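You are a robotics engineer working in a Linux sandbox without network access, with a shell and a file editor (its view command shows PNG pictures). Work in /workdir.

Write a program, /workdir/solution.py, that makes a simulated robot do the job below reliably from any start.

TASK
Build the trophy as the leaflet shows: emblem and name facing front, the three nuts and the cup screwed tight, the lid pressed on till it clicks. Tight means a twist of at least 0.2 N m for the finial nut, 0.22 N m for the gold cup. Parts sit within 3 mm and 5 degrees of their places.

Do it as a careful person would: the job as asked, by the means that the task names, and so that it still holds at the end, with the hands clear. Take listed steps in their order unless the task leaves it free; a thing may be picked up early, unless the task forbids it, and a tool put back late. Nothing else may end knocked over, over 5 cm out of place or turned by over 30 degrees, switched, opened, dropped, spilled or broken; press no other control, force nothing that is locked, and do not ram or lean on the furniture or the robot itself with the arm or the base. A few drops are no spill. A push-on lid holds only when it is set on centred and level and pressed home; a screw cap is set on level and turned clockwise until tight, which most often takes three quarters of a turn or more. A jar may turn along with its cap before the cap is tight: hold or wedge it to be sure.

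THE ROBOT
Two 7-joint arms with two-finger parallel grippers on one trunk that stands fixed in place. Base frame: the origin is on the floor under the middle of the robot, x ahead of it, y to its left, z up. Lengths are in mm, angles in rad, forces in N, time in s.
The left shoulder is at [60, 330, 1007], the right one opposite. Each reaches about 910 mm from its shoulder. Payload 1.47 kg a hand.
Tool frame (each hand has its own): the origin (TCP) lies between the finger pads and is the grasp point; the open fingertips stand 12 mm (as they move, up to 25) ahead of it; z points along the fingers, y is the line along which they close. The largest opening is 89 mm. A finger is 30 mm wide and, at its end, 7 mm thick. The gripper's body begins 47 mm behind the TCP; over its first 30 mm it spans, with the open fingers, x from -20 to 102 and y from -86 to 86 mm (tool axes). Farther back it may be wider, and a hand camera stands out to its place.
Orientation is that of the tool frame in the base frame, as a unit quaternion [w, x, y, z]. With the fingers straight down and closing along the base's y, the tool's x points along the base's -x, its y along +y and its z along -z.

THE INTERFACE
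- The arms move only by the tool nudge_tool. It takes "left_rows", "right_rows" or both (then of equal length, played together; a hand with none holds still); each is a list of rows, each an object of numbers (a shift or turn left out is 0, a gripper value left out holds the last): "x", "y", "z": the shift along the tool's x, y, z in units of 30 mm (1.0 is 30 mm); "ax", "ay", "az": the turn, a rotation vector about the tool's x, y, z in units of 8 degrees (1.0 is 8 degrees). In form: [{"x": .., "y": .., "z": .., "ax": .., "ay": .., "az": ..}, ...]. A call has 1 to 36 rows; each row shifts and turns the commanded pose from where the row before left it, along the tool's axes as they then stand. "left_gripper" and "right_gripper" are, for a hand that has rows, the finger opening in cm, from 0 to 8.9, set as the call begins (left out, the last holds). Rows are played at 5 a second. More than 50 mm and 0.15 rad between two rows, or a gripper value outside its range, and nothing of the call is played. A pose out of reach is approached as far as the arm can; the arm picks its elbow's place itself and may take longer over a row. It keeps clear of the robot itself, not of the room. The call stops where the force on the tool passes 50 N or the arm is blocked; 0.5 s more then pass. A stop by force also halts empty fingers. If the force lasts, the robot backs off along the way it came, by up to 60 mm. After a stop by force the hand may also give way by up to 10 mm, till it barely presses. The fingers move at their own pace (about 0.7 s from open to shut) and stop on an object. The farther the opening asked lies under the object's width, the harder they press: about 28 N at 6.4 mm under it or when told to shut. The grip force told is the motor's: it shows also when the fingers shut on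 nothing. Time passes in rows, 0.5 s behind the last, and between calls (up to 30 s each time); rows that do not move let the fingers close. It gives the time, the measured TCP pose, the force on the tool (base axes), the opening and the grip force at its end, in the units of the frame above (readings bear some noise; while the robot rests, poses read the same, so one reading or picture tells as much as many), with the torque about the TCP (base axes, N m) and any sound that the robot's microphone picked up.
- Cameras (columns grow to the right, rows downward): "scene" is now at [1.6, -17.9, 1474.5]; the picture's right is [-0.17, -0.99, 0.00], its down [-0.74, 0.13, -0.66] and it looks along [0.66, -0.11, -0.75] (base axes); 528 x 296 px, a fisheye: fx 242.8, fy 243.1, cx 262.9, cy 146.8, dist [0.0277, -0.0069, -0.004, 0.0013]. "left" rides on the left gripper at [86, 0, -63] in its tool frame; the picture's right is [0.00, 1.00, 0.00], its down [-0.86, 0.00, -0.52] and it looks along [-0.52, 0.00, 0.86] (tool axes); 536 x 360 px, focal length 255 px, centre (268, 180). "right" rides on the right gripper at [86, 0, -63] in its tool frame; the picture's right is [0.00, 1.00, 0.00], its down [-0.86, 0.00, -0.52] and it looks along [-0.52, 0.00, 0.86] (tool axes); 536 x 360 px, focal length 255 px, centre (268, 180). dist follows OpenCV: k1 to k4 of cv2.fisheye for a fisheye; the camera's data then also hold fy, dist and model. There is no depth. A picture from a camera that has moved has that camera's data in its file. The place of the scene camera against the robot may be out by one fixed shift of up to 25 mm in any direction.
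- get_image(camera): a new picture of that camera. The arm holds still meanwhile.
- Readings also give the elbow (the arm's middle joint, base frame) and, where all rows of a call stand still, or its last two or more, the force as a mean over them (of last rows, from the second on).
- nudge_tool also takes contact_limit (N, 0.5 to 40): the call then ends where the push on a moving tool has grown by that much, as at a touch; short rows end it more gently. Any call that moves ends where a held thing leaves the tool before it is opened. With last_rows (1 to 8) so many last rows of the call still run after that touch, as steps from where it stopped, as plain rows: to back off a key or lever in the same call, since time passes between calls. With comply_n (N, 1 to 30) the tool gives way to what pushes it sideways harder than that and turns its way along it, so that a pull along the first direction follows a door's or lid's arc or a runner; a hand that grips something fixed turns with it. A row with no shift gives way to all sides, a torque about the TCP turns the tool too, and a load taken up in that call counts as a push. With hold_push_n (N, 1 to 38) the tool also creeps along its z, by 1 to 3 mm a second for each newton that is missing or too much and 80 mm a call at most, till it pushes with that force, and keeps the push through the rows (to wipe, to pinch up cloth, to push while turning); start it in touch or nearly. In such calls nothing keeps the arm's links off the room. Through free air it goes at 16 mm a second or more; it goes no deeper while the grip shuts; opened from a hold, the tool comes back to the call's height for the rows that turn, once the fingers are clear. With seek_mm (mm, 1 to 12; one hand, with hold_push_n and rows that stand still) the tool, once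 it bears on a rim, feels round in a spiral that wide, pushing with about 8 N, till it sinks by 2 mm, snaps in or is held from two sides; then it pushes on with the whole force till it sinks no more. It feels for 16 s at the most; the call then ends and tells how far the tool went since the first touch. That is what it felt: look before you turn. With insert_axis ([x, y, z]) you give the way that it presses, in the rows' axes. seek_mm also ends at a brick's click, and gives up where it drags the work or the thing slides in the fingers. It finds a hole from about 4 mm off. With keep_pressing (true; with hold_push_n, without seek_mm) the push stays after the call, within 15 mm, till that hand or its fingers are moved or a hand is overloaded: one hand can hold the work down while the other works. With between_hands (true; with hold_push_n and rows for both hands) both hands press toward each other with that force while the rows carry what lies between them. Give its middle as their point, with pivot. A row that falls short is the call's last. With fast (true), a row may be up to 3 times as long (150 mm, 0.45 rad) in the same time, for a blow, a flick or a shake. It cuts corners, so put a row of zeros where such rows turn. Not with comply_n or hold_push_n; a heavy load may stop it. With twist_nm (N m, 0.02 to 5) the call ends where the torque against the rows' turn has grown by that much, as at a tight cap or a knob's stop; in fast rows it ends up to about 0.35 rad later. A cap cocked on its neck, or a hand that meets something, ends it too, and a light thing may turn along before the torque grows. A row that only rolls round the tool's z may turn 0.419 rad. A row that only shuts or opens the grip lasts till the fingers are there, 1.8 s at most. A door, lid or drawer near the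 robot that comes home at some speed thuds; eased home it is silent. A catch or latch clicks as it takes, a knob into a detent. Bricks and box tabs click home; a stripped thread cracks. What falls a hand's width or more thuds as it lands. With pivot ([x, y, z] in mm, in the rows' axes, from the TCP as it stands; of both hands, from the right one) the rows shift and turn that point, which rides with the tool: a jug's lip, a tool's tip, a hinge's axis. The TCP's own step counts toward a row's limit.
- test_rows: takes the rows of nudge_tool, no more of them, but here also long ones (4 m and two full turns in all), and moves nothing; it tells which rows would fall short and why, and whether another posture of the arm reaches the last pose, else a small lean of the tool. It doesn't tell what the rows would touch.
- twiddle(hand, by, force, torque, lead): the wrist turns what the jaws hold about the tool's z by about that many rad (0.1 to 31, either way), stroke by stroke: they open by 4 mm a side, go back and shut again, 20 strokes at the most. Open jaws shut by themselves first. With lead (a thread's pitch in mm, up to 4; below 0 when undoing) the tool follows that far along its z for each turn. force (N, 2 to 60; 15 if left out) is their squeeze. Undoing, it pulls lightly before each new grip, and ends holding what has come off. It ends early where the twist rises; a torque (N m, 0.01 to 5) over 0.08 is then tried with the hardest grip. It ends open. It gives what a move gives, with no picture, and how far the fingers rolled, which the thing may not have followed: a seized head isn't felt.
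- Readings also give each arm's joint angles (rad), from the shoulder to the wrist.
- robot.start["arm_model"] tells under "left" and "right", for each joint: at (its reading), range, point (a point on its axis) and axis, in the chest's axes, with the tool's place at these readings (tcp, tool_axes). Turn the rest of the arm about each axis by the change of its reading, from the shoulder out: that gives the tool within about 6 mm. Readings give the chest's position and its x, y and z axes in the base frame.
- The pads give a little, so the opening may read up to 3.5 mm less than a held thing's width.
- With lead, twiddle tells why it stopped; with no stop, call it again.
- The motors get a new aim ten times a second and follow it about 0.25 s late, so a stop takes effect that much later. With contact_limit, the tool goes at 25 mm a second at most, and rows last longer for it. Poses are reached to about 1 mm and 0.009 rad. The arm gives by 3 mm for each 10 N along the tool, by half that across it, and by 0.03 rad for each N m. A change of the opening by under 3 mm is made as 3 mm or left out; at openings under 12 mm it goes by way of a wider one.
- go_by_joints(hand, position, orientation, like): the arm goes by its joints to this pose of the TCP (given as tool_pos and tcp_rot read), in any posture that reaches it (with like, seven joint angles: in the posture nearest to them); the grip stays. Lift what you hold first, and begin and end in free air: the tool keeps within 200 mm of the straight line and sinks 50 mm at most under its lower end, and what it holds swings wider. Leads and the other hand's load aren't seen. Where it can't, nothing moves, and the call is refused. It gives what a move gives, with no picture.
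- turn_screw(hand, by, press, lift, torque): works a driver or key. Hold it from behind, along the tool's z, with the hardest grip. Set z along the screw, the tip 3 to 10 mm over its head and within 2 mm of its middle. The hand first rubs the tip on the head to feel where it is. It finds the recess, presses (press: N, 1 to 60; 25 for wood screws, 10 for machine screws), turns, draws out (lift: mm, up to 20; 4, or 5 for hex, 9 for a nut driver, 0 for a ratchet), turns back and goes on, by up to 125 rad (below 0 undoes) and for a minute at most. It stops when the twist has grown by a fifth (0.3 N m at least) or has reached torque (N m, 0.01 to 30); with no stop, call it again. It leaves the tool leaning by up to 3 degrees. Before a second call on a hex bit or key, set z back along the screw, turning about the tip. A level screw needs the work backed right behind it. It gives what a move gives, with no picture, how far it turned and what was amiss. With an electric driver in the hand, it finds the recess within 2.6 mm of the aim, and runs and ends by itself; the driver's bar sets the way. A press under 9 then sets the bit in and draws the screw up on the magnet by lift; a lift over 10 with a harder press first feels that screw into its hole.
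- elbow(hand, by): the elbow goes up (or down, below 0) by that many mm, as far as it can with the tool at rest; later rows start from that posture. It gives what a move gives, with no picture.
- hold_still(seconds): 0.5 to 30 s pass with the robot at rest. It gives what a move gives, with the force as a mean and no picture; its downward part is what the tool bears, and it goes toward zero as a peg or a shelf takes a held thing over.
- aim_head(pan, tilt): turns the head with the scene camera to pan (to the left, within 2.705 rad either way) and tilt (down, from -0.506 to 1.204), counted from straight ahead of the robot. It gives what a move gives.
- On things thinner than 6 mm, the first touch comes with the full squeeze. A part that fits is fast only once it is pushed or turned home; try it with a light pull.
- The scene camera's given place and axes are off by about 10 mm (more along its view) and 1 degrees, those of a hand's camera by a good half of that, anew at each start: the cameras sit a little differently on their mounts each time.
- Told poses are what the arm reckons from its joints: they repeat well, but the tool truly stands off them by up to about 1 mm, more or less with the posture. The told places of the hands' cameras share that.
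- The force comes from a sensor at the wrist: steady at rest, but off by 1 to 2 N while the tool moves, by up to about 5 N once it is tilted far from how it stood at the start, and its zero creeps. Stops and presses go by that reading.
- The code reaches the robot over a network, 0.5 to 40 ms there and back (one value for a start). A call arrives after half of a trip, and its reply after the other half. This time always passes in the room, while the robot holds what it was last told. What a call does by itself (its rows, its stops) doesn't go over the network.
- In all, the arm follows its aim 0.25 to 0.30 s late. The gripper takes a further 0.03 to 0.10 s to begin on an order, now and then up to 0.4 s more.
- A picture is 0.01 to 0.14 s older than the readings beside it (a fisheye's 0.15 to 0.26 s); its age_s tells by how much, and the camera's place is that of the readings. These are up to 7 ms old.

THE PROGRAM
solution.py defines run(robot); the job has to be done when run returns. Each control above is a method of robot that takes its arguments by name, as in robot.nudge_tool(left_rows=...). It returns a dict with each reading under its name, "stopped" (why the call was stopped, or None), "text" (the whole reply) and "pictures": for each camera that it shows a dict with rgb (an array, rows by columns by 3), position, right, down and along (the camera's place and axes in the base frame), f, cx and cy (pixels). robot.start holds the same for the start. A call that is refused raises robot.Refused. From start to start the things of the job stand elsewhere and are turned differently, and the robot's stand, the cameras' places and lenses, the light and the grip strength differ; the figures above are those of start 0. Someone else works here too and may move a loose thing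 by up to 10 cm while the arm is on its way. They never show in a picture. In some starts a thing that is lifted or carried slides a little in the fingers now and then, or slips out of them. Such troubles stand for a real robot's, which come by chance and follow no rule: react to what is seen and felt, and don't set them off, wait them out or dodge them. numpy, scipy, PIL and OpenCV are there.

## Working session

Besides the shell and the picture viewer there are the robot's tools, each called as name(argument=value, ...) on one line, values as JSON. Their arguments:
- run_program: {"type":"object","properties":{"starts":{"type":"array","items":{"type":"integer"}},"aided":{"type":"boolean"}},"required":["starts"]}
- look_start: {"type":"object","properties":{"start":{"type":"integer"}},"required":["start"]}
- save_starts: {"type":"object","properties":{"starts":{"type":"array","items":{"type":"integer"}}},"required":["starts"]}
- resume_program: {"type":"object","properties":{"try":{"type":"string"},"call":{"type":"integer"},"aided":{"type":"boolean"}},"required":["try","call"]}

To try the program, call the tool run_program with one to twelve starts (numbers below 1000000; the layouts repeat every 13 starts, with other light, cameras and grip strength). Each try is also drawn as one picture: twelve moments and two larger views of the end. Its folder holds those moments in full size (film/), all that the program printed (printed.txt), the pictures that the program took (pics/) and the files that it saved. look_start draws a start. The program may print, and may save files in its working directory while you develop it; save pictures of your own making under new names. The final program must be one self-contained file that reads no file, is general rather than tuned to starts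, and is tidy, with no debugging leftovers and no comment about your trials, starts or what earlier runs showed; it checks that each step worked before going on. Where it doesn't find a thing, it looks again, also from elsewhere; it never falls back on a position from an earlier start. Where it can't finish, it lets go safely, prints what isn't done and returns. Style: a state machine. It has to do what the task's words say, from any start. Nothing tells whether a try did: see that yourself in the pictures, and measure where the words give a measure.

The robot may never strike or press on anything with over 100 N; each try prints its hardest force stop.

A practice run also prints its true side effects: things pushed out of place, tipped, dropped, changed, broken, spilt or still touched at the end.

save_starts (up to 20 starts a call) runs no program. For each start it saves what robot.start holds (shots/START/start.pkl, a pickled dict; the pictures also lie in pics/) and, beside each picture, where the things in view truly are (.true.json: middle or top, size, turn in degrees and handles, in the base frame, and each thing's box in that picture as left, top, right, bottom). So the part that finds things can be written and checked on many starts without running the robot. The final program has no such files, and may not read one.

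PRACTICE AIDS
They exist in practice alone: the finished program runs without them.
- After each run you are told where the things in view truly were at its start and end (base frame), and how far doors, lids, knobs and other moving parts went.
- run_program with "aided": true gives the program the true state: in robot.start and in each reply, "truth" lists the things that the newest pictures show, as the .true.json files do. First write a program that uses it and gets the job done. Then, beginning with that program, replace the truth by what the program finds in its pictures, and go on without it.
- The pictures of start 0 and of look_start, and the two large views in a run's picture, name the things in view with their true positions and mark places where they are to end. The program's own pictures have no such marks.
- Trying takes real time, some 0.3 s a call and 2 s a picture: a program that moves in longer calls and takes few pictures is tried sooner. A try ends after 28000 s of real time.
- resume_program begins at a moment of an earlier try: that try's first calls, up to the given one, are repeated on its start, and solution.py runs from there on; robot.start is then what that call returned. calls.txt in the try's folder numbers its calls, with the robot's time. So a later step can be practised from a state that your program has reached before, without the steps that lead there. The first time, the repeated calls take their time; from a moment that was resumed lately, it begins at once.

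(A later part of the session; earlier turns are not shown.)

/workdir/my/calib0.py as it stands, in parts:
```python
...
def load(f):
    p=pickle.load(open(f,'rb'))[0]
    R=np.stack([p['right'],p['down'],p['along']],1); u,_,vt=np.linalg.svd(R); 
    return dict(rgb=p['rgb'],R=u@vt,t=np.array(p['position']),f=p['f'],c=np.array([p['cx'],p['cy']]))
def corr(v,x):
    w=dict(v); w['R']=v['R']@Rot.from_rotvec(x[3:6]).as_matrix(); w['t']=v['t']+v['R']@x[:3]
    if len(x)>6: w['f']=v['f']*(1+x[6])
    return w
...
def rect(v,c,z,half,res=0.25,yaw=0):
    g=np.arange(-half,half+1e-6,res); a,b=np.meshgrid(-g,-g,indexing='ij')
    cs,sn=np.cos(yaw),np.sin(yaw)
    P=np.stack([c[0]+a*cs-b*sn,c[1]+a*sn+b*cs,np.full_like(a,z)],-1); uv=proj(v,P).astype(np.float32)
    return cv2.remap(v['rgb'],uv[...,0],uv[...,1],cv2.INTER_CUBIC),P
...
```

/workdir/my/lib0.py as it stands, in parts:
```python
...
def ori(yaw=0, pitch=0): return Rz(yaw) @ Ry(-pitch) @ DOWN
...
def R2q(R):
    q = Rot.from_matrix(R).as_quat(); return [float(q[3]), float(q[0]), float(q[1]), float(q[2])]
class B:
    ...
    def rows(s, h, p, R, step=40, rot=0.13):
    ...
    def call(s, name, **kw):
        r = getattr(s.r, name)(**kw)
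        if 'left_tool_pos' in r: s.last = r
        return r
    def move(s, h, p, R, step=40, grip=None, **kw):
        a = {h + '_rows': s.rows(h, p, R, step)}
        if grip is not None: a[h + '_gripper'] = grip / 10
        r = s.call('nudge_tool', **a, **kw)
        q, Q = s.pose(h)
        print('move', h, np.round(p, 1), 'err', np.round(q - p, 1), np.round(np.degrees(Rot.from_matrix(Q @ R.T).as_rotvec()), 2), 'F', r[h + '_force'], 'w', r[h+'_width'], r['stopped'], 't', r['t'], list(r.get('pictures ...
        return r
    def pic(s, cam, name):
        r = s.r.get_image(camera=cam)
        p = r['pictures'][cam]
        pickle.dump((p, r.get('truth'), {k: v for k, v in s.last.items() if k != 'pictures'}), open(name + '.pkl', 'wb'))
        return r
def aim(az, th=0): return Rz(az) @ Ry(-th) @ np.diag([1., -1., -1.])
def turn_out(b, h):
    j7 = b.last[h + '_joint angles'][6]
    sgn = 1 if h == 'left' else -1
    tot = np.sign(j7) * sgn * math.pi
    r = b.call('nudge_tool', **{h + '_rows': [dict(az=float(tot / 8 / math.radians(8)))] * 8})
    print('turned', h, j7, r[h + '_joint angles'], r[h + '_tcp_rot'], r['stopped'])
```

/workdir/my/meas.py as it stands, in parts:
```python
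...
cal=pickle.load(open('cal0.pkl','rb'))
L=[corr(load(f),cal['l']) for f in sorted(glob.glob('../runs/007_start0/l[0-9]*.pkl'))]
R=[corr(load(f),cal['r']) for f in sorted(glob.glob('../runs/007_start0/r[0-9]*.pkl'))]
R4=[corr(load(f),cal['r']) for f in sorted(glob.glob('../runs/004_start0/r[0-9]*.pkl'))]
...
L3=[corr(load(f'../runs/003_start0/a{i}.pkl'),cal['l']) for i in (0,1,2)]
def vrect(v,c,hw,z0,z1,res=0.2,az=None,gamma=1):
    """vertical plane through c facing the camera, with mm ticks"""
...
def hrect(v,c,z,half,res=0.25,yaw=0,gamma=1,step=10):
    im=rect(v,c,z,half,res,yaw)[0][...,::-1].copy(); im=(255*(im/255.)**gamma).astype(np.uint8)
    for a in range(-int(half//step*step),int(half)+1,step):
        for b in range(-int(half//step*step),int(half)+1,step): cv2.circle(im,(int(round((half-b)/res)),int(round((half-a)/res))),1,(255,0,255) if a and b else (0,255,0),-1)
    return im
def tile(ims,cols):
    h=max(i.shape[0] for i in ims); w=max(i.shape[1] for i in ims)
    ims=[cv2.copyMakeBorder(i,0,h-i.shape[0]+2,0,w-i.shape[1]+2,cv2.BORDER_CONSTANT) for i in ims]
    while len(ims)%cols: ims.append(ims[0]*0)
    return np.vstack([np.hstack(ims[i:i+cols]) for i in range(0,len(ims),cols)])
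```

View /workdir/my/v.png

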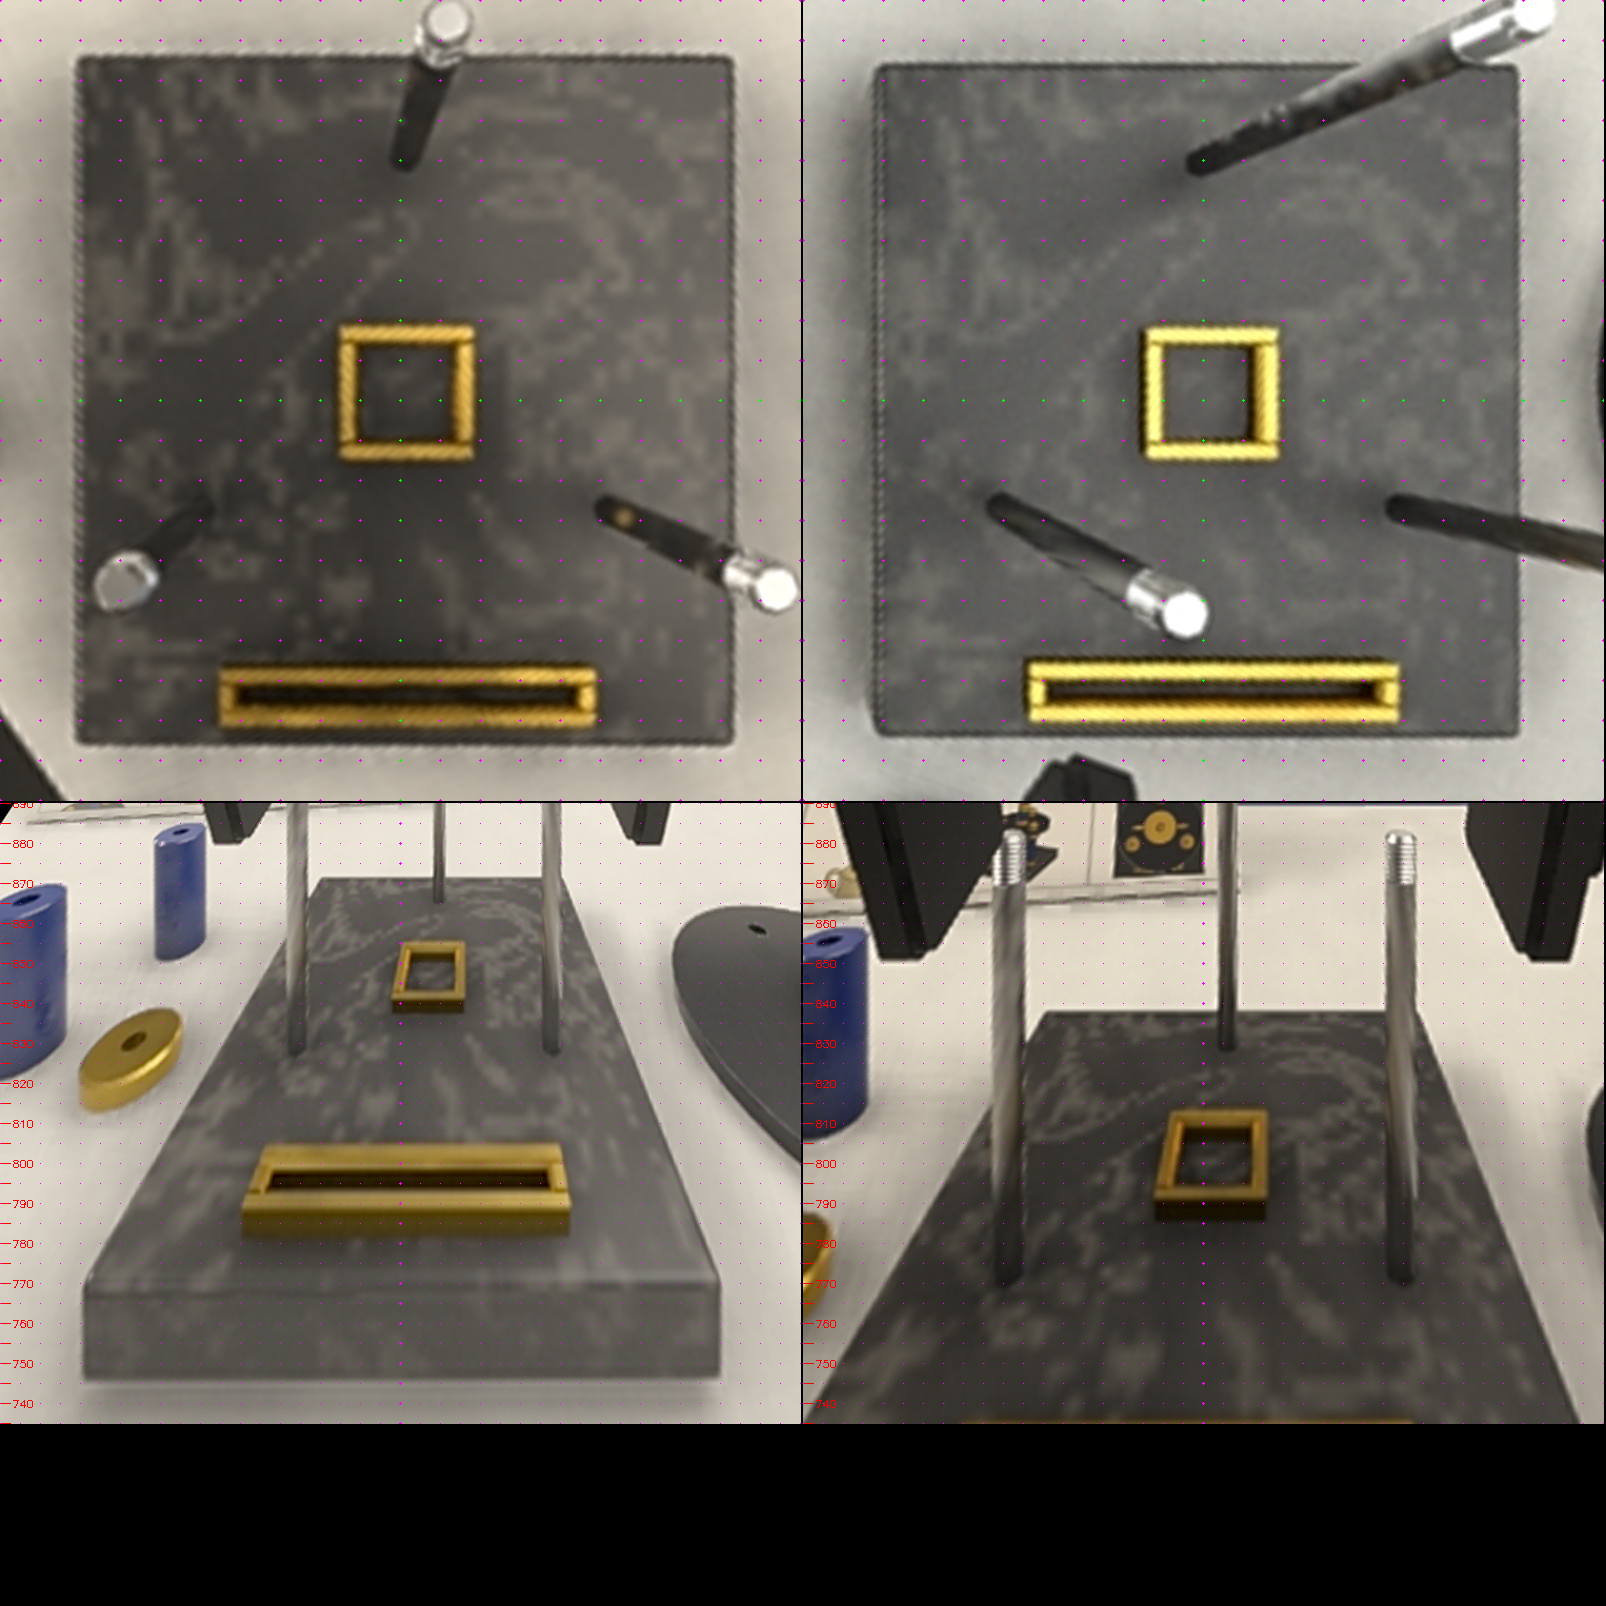

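```bash
cd /workdir/my; python3 - <<'EOF'
from meas import *
def gold(im): im=im.astype(float); return np.clip(im[...,0]-im[...,2]-25,0,60)
vs=[L[1],L[10],L[12],R[1],R[2],R4[0],R4[5]]
for z in np.arange(773,781,1.):
    g=[gold(rect(v,(743,-25),z,80,0.5)[0]) for v in vs]
    print(z,np.min(g,0).sum().round(),end='; ')
print()
for z in np.arange(767,774,1.):
    g=[rect(v,(775,-25),z,40,0.5)[0].mean(2) for v in [L[10],L[12],R[2],R4[0],R4[1]]]
    g=[cv2.GaussianBlur(a,(0,0),1.5)-cv2.GaussianBlur(a,(0,0),6) for a in g]; g=[np.clip(a,-4,4)[:70,:60] for a in g]
    print(z,np.var(np.mean(g,0)).round(3),end='; ')
print()
ims=[]
for c in [(743+59,-26),(743-27,-26+49),(743-27,-26-49)]:
    for v in (L[1],L[10],L[12],R[1],R[2],R4[0],R4[5]): ims.append(hrect(v,c,881,10,0.1,step=5))
a=tile(ims,7)
ims=[vrect(R4[4],(862,-428),58,735,820,0.2,az=21),vrect(R[12],(862,-428),58,735,820,0.2),vrect(R4[4],(746,-378),35,735,790,0.2),vrect(R[11],(746,-378),35,735,790,0.2),vrect(R[11],(747,-228),35,735,820,0.2),vrect(L[7],(800,346),30,735,805,0.2),vrect(L3[1],(800,346),30,735,805,0.2), vrect(R[11],(612,-295),25,735,780,0.2)]
b=np.hstack([cv2.copyMakeBorder(i,0,430-i.shape[0],0,2,0) for i in ims[:3]]); c=np.hstack([cv2.copyMakeBorder(i,0,430-i.shape[0],0,2,0) for i in ims[3:]])
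cv2.imwrite('v.png',np.vstack([cv2.copyMakeBorder(i,0,0,0,1600-i.shape[1],0) for i in (a,b,c)]))
EOF
```

```text
773.0 177630.0; 774.0 209345.0; 775.0 228855.0; 776.0 232776.0; 777.0 208581.0; 778.0 164403.0; 779.0 116216.0; 780.0 73015.0; 
767.0 2.106; 768.0 2.531; 769.0 2.734; 770.0 2.514; 771.0 2.063; 772.0 1.664; 773.0 1.463; 
```

View /workdir/my/v.png

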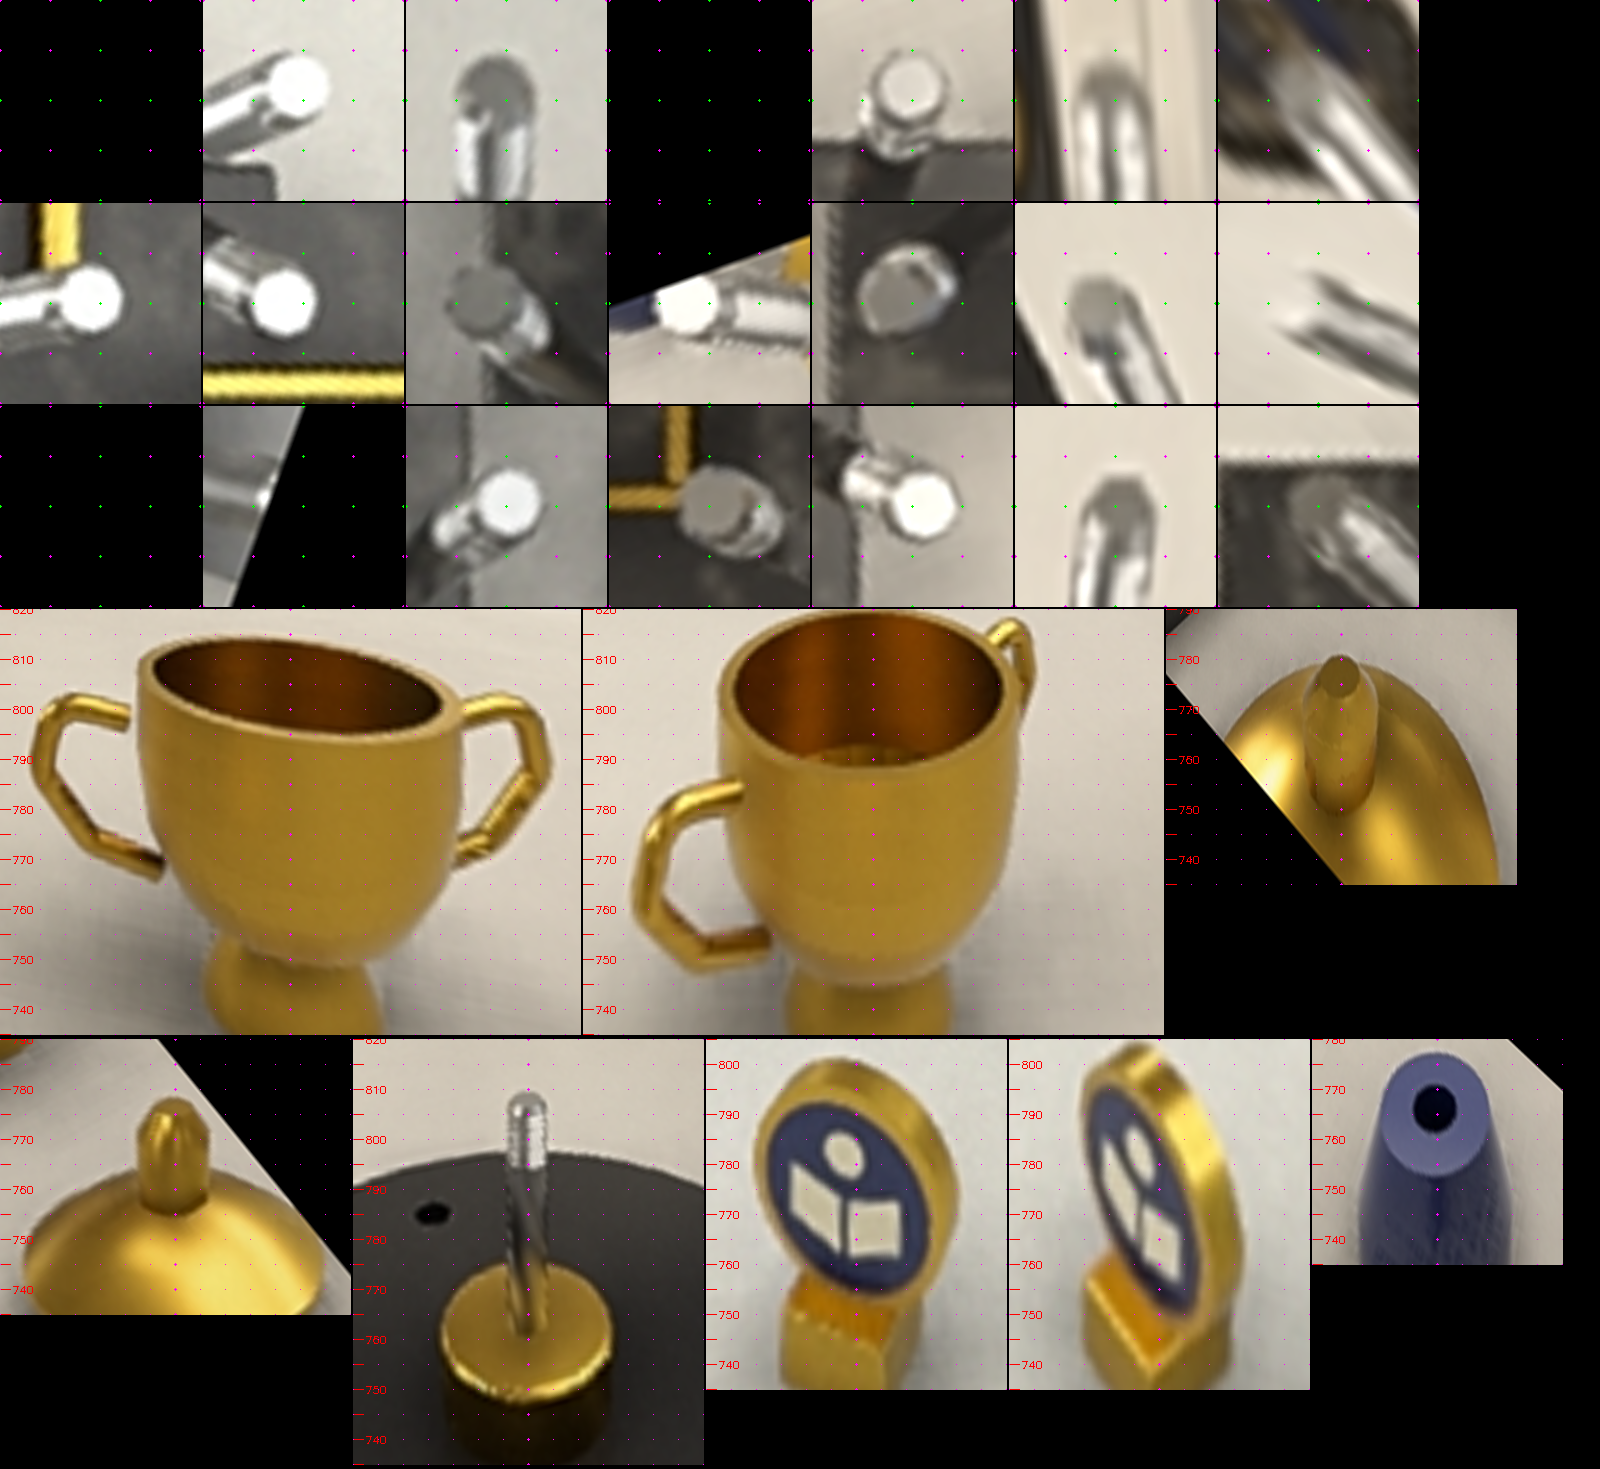

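```bash
cd /workdir; cat my/lib0.py > solution.py; cat >> solution.py <<'EOF'
def run(robot):
    b = B(robot)
    b.move('right', [480, -330, 1020], ori(0, 0))
    turn_out(b, 'right')
    b.move('left', [480, 330, 1020], ori(0, 0))
    turn_out(b, 'left')
    for p,az,th in [([640,300,950],0,20),([640,150,950],-20,20),([680,220,880],0,25),([600,230,860],-60,10),([600,200,860],50,15),([720,330,870],0,30),
                    ([700,360,850],0,55),([620,370,830],0,60),([640,370,850],-70,20),([760,200,880],-10,35),([690,60,960],-25,30),([740,-10,950],-25,35),([660,-10,940],-25,45),([803,-25,950],-25,35),([803,-25,950],-25,40),([716,-76,950],-30,30)]:
        t=robot.test_rows(left_rows=b.rows('left',p,aim(az,th)))['text']
        r=b.move('left', p, aim(az,th)); print('    ',t,r['left_joint angles'],r['left_elbow'])
        print('    ',[l for l in r['text'].split('\n') if not l.startswith(('t:','left_','right_','chest','head'))])
EOF
```

```text
(no output)
```

run_program(starts=[0])

```text
start 0: the program ran to its end; ended at 38 s after 36 calls; force stops 0; side effects: none; picture: runs/008_start0/film.png
truly, at the start (base frame, mm): gold ring middle [610.0, 43.0, 746.0], turned -80.0 degrees; gold ring middle [735.0, 105.0, 746.0], turned -94.0 degrees; blue column middle [805.0, 133.0, 775.0], turned -73.0 degrees; gold ring middle [643.0, 120.0, 746.0], turned -88.0 degrees; gold ring middle [604.0, 177.0, 746.0], turned -105.0 degrees; blue column middle [742.0, 160.0, 775.0], turned -92.0 degrees; gold ring middle [590.0, 259.0, 746.0], turned -96.0 degrees; gold ring middle [687.0, 255.0, 746.0], turned -69.0 degrees; green column middle [768.0, 261.0, 775.0], turned -88.0 degrees; emblem medallion middle [800.0, 346.0, 768.0], turned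 -120.0 degrees; name plate middle [665.0, 365.0, 763.0], turned -94.0 degrees; trophy deck middle [747.0, -228.0, 774.0], turned -83.0 degrees; cup stem middle [612.0, -295.0, 753.0], turned -101.0 degrees; finial nut middle [596.0, -123.0, 753.0], turned -65.0 degrees; finial nut middle [594.0, -182.0, 753.0], turned -85.0 degrees; finial nut middle [592.0, -243.0, 753.0], turned -113.0 degrees
truly, at the end (base frame, mm): gold ring middle [610.0, 43.0, 746.0], turned -80.0 degrees; gold ring middle [735.0, 105.0, 746.0], turned -94.0 degrees; blue column middle [805.0, 133.0, 775.0], turned -73.0 degrees; gold ring middle [643.0, 120.0, 746.0], turned -88.0 degrees; gold ring middle [604.0, 177.0, 746.0], turned -105.0 degrees; blue column middle [742.0, 160.0, 775.0], turned -92.0 degrees; gold ring middle [590.0, 259.0, 746.0], turned -96.0 degrees; gold ring middle [687.0, 255.0, 746.0], turned -69.0 degrees; green column middle [768.0, 261.0, 775.0], turned -88.0 degrees; emblem medallion middle [800.0, 346.0, 768.0], turned -120.0 degrees; name plate middle [665.0, 365.0, 763.0], turned -94.0 degrees; trophy deck middle [747.0, -228.0, 774.0], turned -83.0 degrees; cup stem middle [612.0, -295.0, 753.0], turned -101.0 degrees; finial nut middle [596.0, -123.0, 753.0], turned -65.0 degrees; finial nut middle [594.0, -182.0, 753.0], turned -85.0 degrees; finial nut middle [592.0, -243.0, 753.0], turned -113.0 degrees
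 allow a turn about the tool's z of: [5.934, -0.349]"]
move left [740 -10 950] err [-37.6  97.1  -6.6] [1.63 3.47 3.14] F [0.3, 0.0, 0.0] w 88.9 None t 33.7 []
     left hand would fall short: row 1, 2, 3 (row 1: the arm is stretched; short by 33.0 mm and 0.035 rad; another posture of the arm reaches the last pose) [0.525, 1.262, -1.496, 0.429, -1.613, -1.299, 2.84] [328.8, 234.8, 1092.9]
     ['left hand out of reach, approached as far as the arm can: row 1 (row 1: the arm is stretched; short by 33.0 mm and 0.035 rad)', "left joints allow a turn about the tool's z of: [5.934, -0.349]"]
move left [660 -10 940] err [ 0.2 -0.1 -0.1] [ 0.17 -0.34 -0.03] F [0.5, -0.2, 0.1] w 88.9 None t 35.3 []
     every row is in reach [1.196, 1.189, -1.531, 1.41, -1.421, -0.986, 2.334] [208.8, 95.6, 1115.0]
     ["left joints allow a turn about the tool's z of: [6.109, -0.698]"]
move left [803 -25 950] err [-93.7   9.5  -7.3] [-2.97 -6.   -0.26] F [0.3, -0.1, 0.1] w 88.9 None t 36.6 []
     left hand would fall short: row 2, 3, 4 (row 2: the arm is stretched; short by 23.0 mm and 0.035 rad; another posture of the arm reaches the last pose) [0.721, 1.279, -1.496, 0.538, -1.583, -1.082, 2.843] [306.0, 183.1, 1086.8]
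     ['left hand out of reach, approached as far as the arm can: row 2 (row 2: the arm is stretched; short by 23.0 mm and 0.035 rad)', "left joints allow a turn about the tool's z of: [5.934, -0.175]"]
move left [803 -25 950] err [-93.4  10.4  -7.1] [-0.83 -1.37 -0.28] F [-0.2, 0.0, 0.4] w 88.9 None t 37.4 []
     left hand would fall short: row 1, 2, 3 (row 1: the arm is stretched; short by 31.0 mm and 0.017 rad; another posture of the arm reaches the last pose) [0.721, 1.279, -1.494, 0.541, -1.581, -1.082, 2.84] [306.2, 183.1, 1088.1]
     ['left hand out of reach, approached as far as the arm can: row 1 (row 1: the arm is stretched; short by 31.0 mm and 0.017 rad)', "left joints allow a turn about the tool's z of: [5.934, -0.175]"]
move left [716 -76 950] err [-6.5 61.3 -7.2] [ -5.53 -10.19   4.72] F [0.3, 0.2, 0.4] w 88.9 None t 38.1 []
     left hand would fall short: row 1, 2 (row 1: the arm is stretched; short by 31.0 mm and 0.105 rad; another posture of the arm reaches the last pose) [0.721, 1.279, -1.494, 0.541, -1.581, -1.082, 2.84] [306.2, 183.1, 1088.1]
     ['left hand out of reach, approached as far as the arm can: row 1 (row 1: the arm is stretched; short by 31.0 mm and 0.105 rad)', "left joints allow a turn about the tool's z of: [5.934, -0.175]"]
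```

```bash
cd /workdir; tail -48 runs/008_start0/printed.txt | cut -c1-260 | head -36
```

```text
move left [640 300 950] err [-0.6  0.3 -0.6] [-0.04  0.08  0.23] F [0.3, 0.2, 0.3] w 88.9 None t 12.2 []
     every row is in reach [-0.108, 0.166, 0.171, 2.014, -0.084, 0.618, 0.119] [160.0, 332.0, 1286.8]
     ["left joints allow a turn about the tool's z of: [3.316, -2.967]"]
move left [640 150 950] err [1.3 1.2 0.7] [ 0.2  -0.28  0.03] F [0.5, 0.5, 0.3] w 88.9 None t 13.6 []
     every row is in reach [0.021, 0.257, 0.293, 1.902, -0.098, 0.642, 0.01] [183.1, 311.8, 1277.9]
     ["left joints allow a turn about the tool's z of: [3.665, -3.142]"]
move left [680 220 880] err [-1.3 -1.5 -0.7] [-0.4   0.18 -0.32] F [0.2, -0.2, -0.2] w 88.9 None t 14.9 []
     every row is in reach [0.091, 0.391, 0.096, 1.955, -0.272, 0.38, 0.4] [218.7, 310.0, 1258.0]
     ["left joints allow a turn about the tool's z of: [4.014, -3.491]"]
move left [600 230 860] err [ 0.1 -0.3  0. ] [ 0.22 -0.19  0.15] F [0.1, 0.2, -0.2] w 88.9 None t 17.3 []
     every row is in reach [-0.361, 0.363, 0.539, 1.995, -0.077, 0.721, -0.852] [206.2, 355.9, 1265.0]
     ["left joints allow a turn about the tool's z of: [2.793, -4.189]"]
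move left [600 200 860] err [ 0.6  0.1 -0.7] [-0.05  0.5   0.39] F [0.1, 0.2, 0.6] w 88.9 None t 20.9 []
     every row is in reach [0.243, 0.353, 0.072, 1.939, -0.377, 0.794, 1.445] [205.0, 290.0, 1263.9]
     ["left joints allow a turn about the tool's z of: [4.887, -1.745]"]
move left [720 330 870] err [ 1.2 -1.9  1.8] [-0.13 -0.27 -0.39] F [0.5, -0.5, 1.0] w 88.9 None t 23.0 []
     every row is in reach [-0.278, 0.496, 0.278, 1.902, -0.377, 0.248, 0.271] [240.0, 365.9, 1241.0]
     ["left joints allow a turn about the tool's z of: [3.84, -3.84]"]
move left [700 360 850] err [-1.3  1.9 -0.6] [-0.2  -0.03 -0.11] F [0.0, 0.1, 0.1] w 88.9 None t 24.5 []
     every row is in reach [0.201, 0.616, -0.382, 2.189, -0.37, -0.646, 0.417] [269.0, 307.0, 1218.0]
     ["left joints allow a turn about the tool's z of: [5.236, -5.411]"]
move left [620 370 830] err [-0.2 -0.6  0. ] [0.36 0.25 0.07] F [0.3, -0.1, 0.0] w 88.9 None t 25.7 []
     every row is in reach [0.257, 0.632, -0.433, 2.463, -0.246, -0.995, 0.3] [270.0, 297.9, 1215.0]
     ["left joints allow a turn about the tool's z of: [5.061, -5.236]"]
move left [640 370 850] err [-0.4  0.7  0.2] [-0.01 -0.07  0.27] F [0.1, 0.3, 0.2] w 88.9 None t 28.5 []
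     every row is in reach [-0.059, 1.164, -0.578, 0.71, -2.251, -1.407, 1.428] [343.9, 376.1, 1082.1]
     ["left joints allow a turn about the tool's z of: [4.712, -1.745]"]
move left [760 200 880] err [ 0.3 -2.   0.5] [-0.18 -0.18 -0.16] F [0.7, -0.1, 0.6] w 88.9 None t 31.1 []
     every row is in reach [0.438, 1.143, -0.913, 0.771, -2.094, -0.906, 2.724] [331.0, 249.2, 1099.0]
     ["left joints allow a turn about the tool's z of: [6.109, -0.349]"]
move left [690  60 960] err [ 12.1  29.4 -16.6] [-0.22 -1.14  3.05] F [0.6, 0.1, -0.1] w 88.9 None t 33.0 []
     left hand would fall short: row 5 (row 5: the arm is stretched; short by 35.0 mm and 0.052 rad; another posture of the arm reaches the last pose) [0.59, 1.251, -1.497, 0.565, -1.613, -1.293, 2.761] [321.0, 217.9, 1095.1]
     ['left hand out of reach, approached as far as the arm can: row 5 (row 5: the arm is stretched; short by 35.0 mm and 0.052 rad)', "left joints allow a turn about the tool's z of: [5.934, -0.349]"]
move left [740 -10 950] err [-37.6  97.1  -6.6] [1.63 3.47 3.14] F [0.3, 0.0, 0.0] w 88.9 None t 33.7 []
     left hand would fall short: row 1, 2, 3 (row 1: the arm is stretched; short by 33.0 mm and 0.035 rad; another posture of the arm reaches the last pose) [0.525, 1.262, -1.496, 0.429, -1.613, -1.299, 2.84] [328.8, 234.8, 1092.9]
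     ['left hand out of reach, approached as far as the arm can: row 1 (row 1: the arm is stretched; short by 33.0 mm and 0.035 rad)', "left joints allow a turn about the tool's z of: [5.934, -0.349]"]
```

```bash
cd /workdir; cat my/lib0.py > solution.py; cat >> solution.py <<'EOF'
def run(robot):
    b = B(robot)
    b.move('right', [480, -330, 1020], ori(0, 0))
    turn_out(b, 'right')
    b.move('left', [480, 330, 1020], ori(0, 0))
    b.move('left', [480, 150, 1080], ori(-90, 50))
    n=0
    for az,w in ((0,89),(90,89),(90,35),(90,8),(-90,26)):
        b.move('right', [480,-120,1000], aim(az,0), grip=w); b.call('hold_still',seconds=0.8); b.pic('left','g%d'%n); n+=1
    b.move('left', [480, 330, 1020], ori(0, 0))
    b.move('left', [545, 370, 800], ori(0, 20)); b.pic('left','p0')
    b.move('left', [545, 370, 900], ori(0, 20))
    b.move('left', [740, 400, 900], ori(-20, 20))
    b.move('left', [740, 400, 830], ori(-20, 25)); b.pic('left','p1')
    b.move('right', [480,-250,1000], aim(0,0),grip=89)
    b.move('right', [500,-200,900], aim(-80,0))
    b.move('right', [500,-200,900], aim(-160,0))
    b.move('right', [530,-200,820], ori(20,30)); b.pic('right','n0')
    b.move('right', [540,-200,800], ori(20,35)); b.pic('right','n1')
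    b.move('right', [540,-300,800], ori(20,35)); b.pic('right','n2')
EOF
```

```text
(no output)
```

run_program(starts=[0])

```text
start 0: the program ran to its end; ended at 51 s after 35 calls; force stops 0; side effects: none; picture: runs/009_start0/film.png
truly, at the start (base frame, mm): gold ring middle [610.0, 43.0, 746.0], turned -80.0 degrees; gold ring middle [735.0, 105.0, 746.0], turned -94.0 degrees; blue column middle [805.0, 133.0, 775.0], turned -73.0 degrees; gold ring middle [643.0, 120.0, 746.0], turned -88.0 degrees; gold ring middle [604.0, 177.0, 746.0], turned -105.0 degrees; blue column middle [742.0, 160.0, 775.0], turned -92.0 degrees; gold ring middle [590.0, 259.0, 746.0], turned -96.0 degrees; gold ring middle [687.0, 255.0, 746.0], turned -69.0 degrees; green column middle [768.0, 261.0, 775.0], turned -88.0 degrees; emblem medallion middle [800.0, 346.0, 768.0], turned -120.0 degrees; name plate middle [665.0, 365.0, 763.0], turned -94.0 degrees; trophy deck middle [747.0, -228.0, 774.0], turned -83.0 degrees; cup stem middle [612.0, -295.0, 753.0], turned -101.0 degrees; finial nut middle [596.0, -123.0, 753.0], turned -65.0 degrees; finial nut middle [594.0, -182.0, 753.0], turned -85.0 degrees; finial nut middle [592.0, -243.0, 753.0], turned -113.0 degrees
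truly, at the end (base frame, mm): gold ring middle [610.0, 43.0, 746.0], turned -80.0 degrees; gold ring middle [735.0, 105.0, 746.0], turned -94.0 degrees; blue column middle [805.0, 133.0, 775.0], turned -73.0 degrees; gold ring middle [643.0, 120.0, 746.0], turned -88.0 degrees; gold ring middle [604.0, 177.0, 746.0], turned -105.0 degrees; blue column middle [742.0, 160.0, 775.0], turned -92.0 degrees; gold ring middle [590.0, 259.0, 746.0], turned -96.0 degrees; gold ring middle [687.0, 255.0, 746.0], turned -69.0 degrees; green column middle [768.0, 261.0, 775.0], turned -88.0 degrees; emblem medallion middle [800.0, 346.0, 768.0], turned -120.0 degrees; name plate middle [665.0, 365.0, 763.0], turned -94.0 degrees; trophy deck middle [747.0, -228.0, 774.0], turned -83.0 degrees; cup stem middle [612.0, -295.0, 753.0], turned -101.0 degrees; green collar middle [675.0, -383.0, 745.0], turned -90.0 degrees; finial nut middle [596.0, -123.0, 753.0], turned -65.0 degrees; finial nut middle [594.0, -182.0, 753.0], turned -85.0 degrees
move right [ 480 -330 1020] err [ 0.2 -0.8 -0.1] [ 0.    0.   -0.11] F [0.2, 0.1, 0.1] w 88.9 None t 2.9 []
turned right 3.021 [-0.288, -0.204, 0.265, 2.096, 0.054, 1.241, -0.051] [0.001, 1.0, 0.002, 0.001] None
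move left [ 480  330 1020] err [-0.4  0.5  1.6] [ 0.   -0.11  0.11] F [-0.1, 0.0, 0.1] w 88.9 None t 8.9 []
move left [ 480  150 1080] err [-0.3 -0.5 -1.3] [-0.12 -0.03 -0.25] F [-0.4, -0.1, -0.1] w 88.9 None t 13.1 []
move right [ 480 -120 1000] err [ 0.2  0.4 -0.2] [-0.11 -0.11  0.  ] F [0.1, 0.2, 0.0] w 88.9 None t 14.8 []
move right [ 480 -120 1000] err [0.9 0.1 0. ] [ 0.    0.32 -0.16] F [0.0, 0.2, -0.1] w 88.9 None t 19.3 []
move right [ 480 -120 1000] err [-0.3  0.4  0. ] [-0.08 -0.24  0.16] F [-0.2, -0.1, 0.1] w 35.0 None t 21.4 []
move right [ 480 -120 1000] err [-0.4 -0.9  0.1] [0.   0.49 0.16] F [-0.2, 0.2, 0.0] w 8.0 None t 23.5 []
move right [ 480 -120 1000] err [-0.1 -0.9 -0.8] [  0.32   0.   -15.27] F [0.0, 0.2, 0.0] w 25.8 None t 32.2 []
move left [ 480  330 1020] err [0.4 0.3 0.3] [-0.23  0.23  0.  ] F [0.1, -0.2, 0.3] w 88.9 None t 37.1 []
move left [545 370 800] err [-0.5  0.5  0.2] [ 0.11 -0.04  0.02] F [0.4, -0.2, 0.6] w 88.9 None t 39.2 []
move left [545 370 900] err [-0.4  0.   0.5] [ 0.21 -0.04  0.15] F [0.2, -0.1, 0.0] w 88.9 None t 40.3 []
move left [740 400 900] err [ 0.2 -0.8 -1. ] [-0.28  0.17 -0.17] F [0.3, 0.1, 0.4] w 88.9 None t 41.9 []
move left [740 400 830] err [ 0.6 -0.2  0.7] [ 0.34 -0.14  0.27] F [0.5, 0.3, 0.7] w 88.9 None t 42.8 []
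move right [ 480 -250 1000] err [-1.000e-01  1.293e+02 -6.000e-01] [   0.26   -0.   -105.27] F [-0.1, 0.0, -0.1] w 88.9 None t 44.1 []
move right [ 500 -200  900] err [-20.1  79.3  99.4] [  0.18  -0.15 -25.27] F [0.0, 0.0, -0.3] w 88.9 None t 44.9 []
move right [ 500 -200  900] err [-0.6  0.  -0.1] [-0.15  0.21  0.04] F [0.2, 0.4, -0.3] w 88.9 None t 47.0 []
move right [ 530 -200  820] err [-0.3 -0.1 -0.3] [-0.02  0.09  0.04] F [-0.5, -0.2, 0.0] w 88.9 None t 48.6 []
move right [ 540 -200  800] err [0.1 0.3 0.1] [ 0.08 -0.06 -0.31] F [-0.3, 0.4, 0.2] w 88.9 None t 49.4 []
move right [ 540 -300  800] err [ 0.7 -0.3 -0.2] [ 0.16 -0.08  0.21] F [-0.2, -0.3, 0.0] w 88.9 None t 50.5 []
```

```bash
cd /workdir/my; cat ../runs/009_start0/printed.txt | cut -c1-120;  python3 - <<'EOF'
from meas import *
d='../runs/009_start0/'
G=[corr(load(d+f'g{i}.pkl'),cal['l']) for i in range(5)]
ims=[vrect(g,(480,-120),115,965,1200,0.6,az=-90,gamma=0.6) for g in G[:4]]
a=np.hstack(ims)
P=[corr(load(d+f'p{i}.pkl'),cal['l']) for i in range(2)]; N=[corr(load(d+f'n{i}.pkl'),cal['r']) for i in range(3)]
ims=[vrect(P[0],(665,365),55,730,795,0.2,az=-4),vrect(N[1],(594,-182),20,730,795,0.2),vrect(N[2],(612,-295),20,730,795,0.2),vrect(N[2],(746,-378),33,730,795,0.2),vrect(P[1],(800,346),25,735,800,0.2)]
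b=np.hstack(ims)
c=np.hstack([hrect(L[8],(665,365),780,55,0.2,yaw=np.radians(-4),step=5),hrect(L[5],(800,346),776,30,0.2*30/55,yaw=np.radians(-30),step=5)[:551],cv2.resize(N[1]['rgb'][::-1,::-1,::-1],(820,551))[:,:490]])
cv2.imwrite('v.png',np.vstack([cv2.copyMakeBorder(i,0,0,0,1600-i.shape[1],0) for i in (a,b,c)]))
EOF
```

```text
move right [ 480 -330 1020] err [ 0.2 -0.8 -0.1] [ 0.    0.   -0.11] F [0.2, 0.1, 0.1] w 88.9 None t 2.9 []
turned right 3.021 [-0.288, -0.204, 0.265, 2.096, 0.054, 1.241, -0.051] [0.001, 1.0, 0.002, 0.001] None
move left [ 480  330 1020] err [-0.4  0.5  1.6] [ 0.   -0.11  0.11] F [-0.1, 0.0, 0.1] w 88.9 None t 8.9 []
move left [ 480  150 1080] err [-0.3 -0.5 -1.3] [-0.12 -0.03 -0.25] F [-0.4, -0.1, -0.1] w 88.9 None t 13.1 []
move right [ 480 -120 1000] err [ 0.2  0.4 -0.2] [-0.11 -0.11  0.  ] F [0.1, 0.2, 0.0] w 88.9 None t 14.8 []
move right [ 480 -120 1000] err [0.9 0.1 0. ] [ 0.    0.32 -0.16] F [0.0, 0.2, -0.1] w 88.9 None t 19.3 []
move right [ 480 -120 1000] err [-0.3  0.4  0. ] [-0.08 -0.24  0.16] F [-0.2, -0.1, 0.1] w 35.0 None t 21.4 []
move right [ 480 -120 1000] err [-0.4 -0.9  0.1] [0.   0.49 0.16] F [-0.2, 0.2, 0.0] w 8.0 None t 23.5 []
move right [ 480 -120 1000] err [-0.1 -0.9 -0.8] [  0.32   0.   -15.27] F [0.0, 0.2, 0.0] w 25.8 None t 32.2 []
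move left [ 480  330 1020] err [0.4 0.3 0.3] [-0.23  0.23  0.  ] F [0.1, -0.2, 0.3] w 88.9 None t 37.1 []
move left [545 370 800] err [-0.5  0.5  0.2] [ 0.11 -0.04  0.02] F [0.4, -0.2, 0.6] w 88.9 None t 39.2 []
move left [545 370 900] err [-0.4  0.   0.5] [ 0.21 -0.04  0.15] F [0.2, -0.1, 0.0] w 88.9 None t 40.3 []
move left [740 400 900] err [ 0.2 -0.8 -1. ] [-0.28  0.17 -0.17] F [0.3, 0.1, 0.4] w 88.9 None t 41.9 []
move left [740 400 830] err [ 0.6 -0.2  0.7] [ 0.34 -0.14  0.27] F [0.5, 0.3, 0.7] w 88.9 None t 42.8 []
move right [ 480 -250 1000] err [-1.000e-01  1.293e+02 -6.000e-01] [   0.26   -0.   -105.27] F [-0.1, 0.0, -0.1] w 88.9 
move right [ 500 -200  900] err [-20.1  79.3  99.4] [  0.18  -0.15 -25.27] F [0.0, 0.0, -0.3] w 88.9 None t 44.9 []
move right [ 500 -200  900] err [-0.6  0.  -0.1] [-0.15  0.21  0.04] F [0.2, 0.4, -0.3] w 88.9 None t 47.0 []
move right [ 530 -200  820] err [-0.3 -0.1 -0.3] [-0.02  0.09  0.04] F [-0.5, -0.2, 0.0] w 88.9 None t 48.6 []
move right [ 540 -200  800] err [0.1 0.3 0.1] [ 0.08 -0.06 -0.31] F [-0.3, 0.4, 0.2] w 88.9 None t 49.4 []
move right [ 540 -300  800] err [ 0.7 -0.3 -0.2] [ 0.16 -0.08  0.21] F [-0.2, -0.3, 0.0] w 88.9 None t 50.5 []
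```

View /workdir/my/v.png

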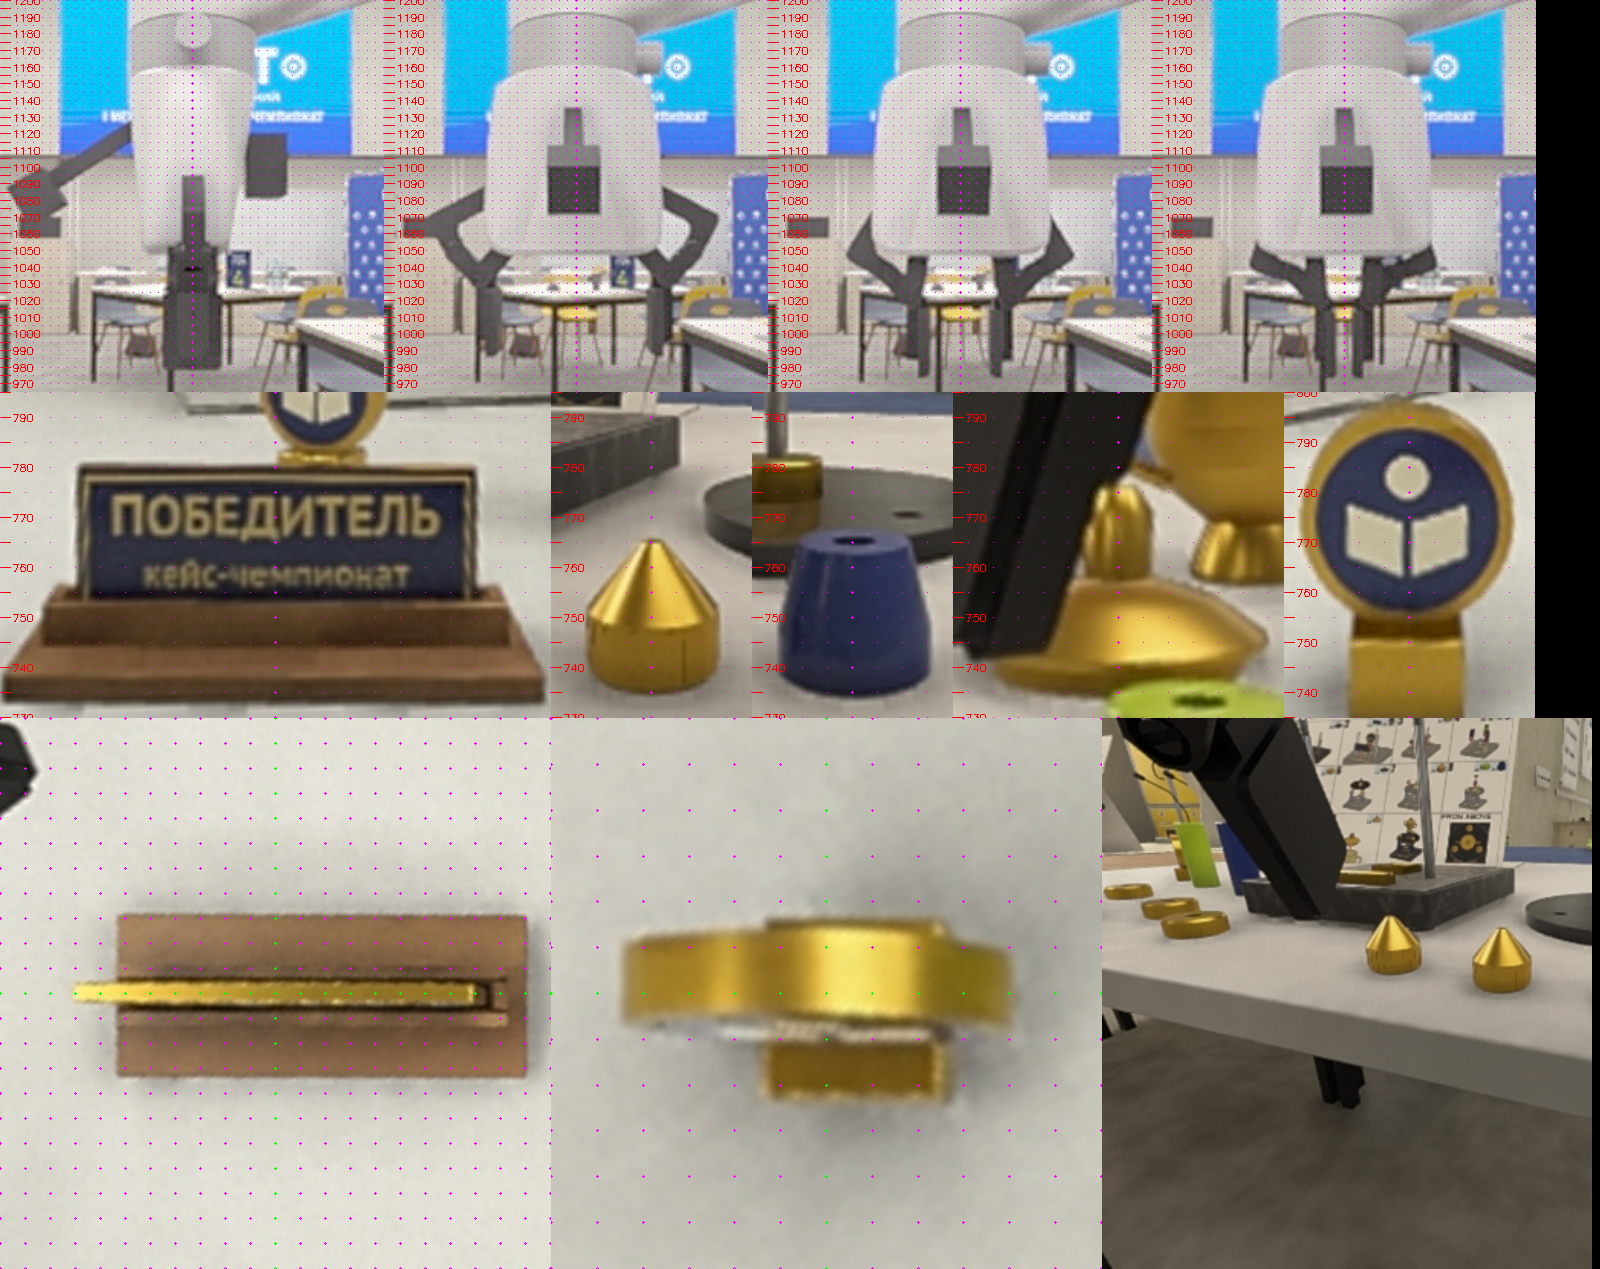

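```bash
cd /workdir; cat my/lib0.py > solution.py; cat >> solution.py <<'EOF'
def run(robot):
    b = B(robot)
    for h,sg in (('left',1),('right',-1)):
        r=b.call('go_by_joints', hand=h, position=[440,330*sg,1040], orientation=R2q(aim(0,0)), like=[0,-0.2,0,2.0,0,1.2,0])
        print(r[h+'_joint angles'], r['t'], r['stopped'], r[h+'_tool_pos'])
    for h,sg in (('left',1),('right',-1)):
        for n,(p,az,th) in enumerate([([690,400,1010],5,22),([720,140,1010],-15,25),([640,230,930],-85,12),([640,260,930],70,12),([780,280,930],0,34),([690,300,930],0,0)]):
            r=b.move(h,[p[0],p[1]*sg,p[2]],aim(az*sg,th)); print('    ',r[h+'_joint angles']); b.pic(h,h[0]+'%02d'%n)
        b.move(h,[440,330*sg,1040],aim(0,0))
EOF
```

```text
(no output)
```

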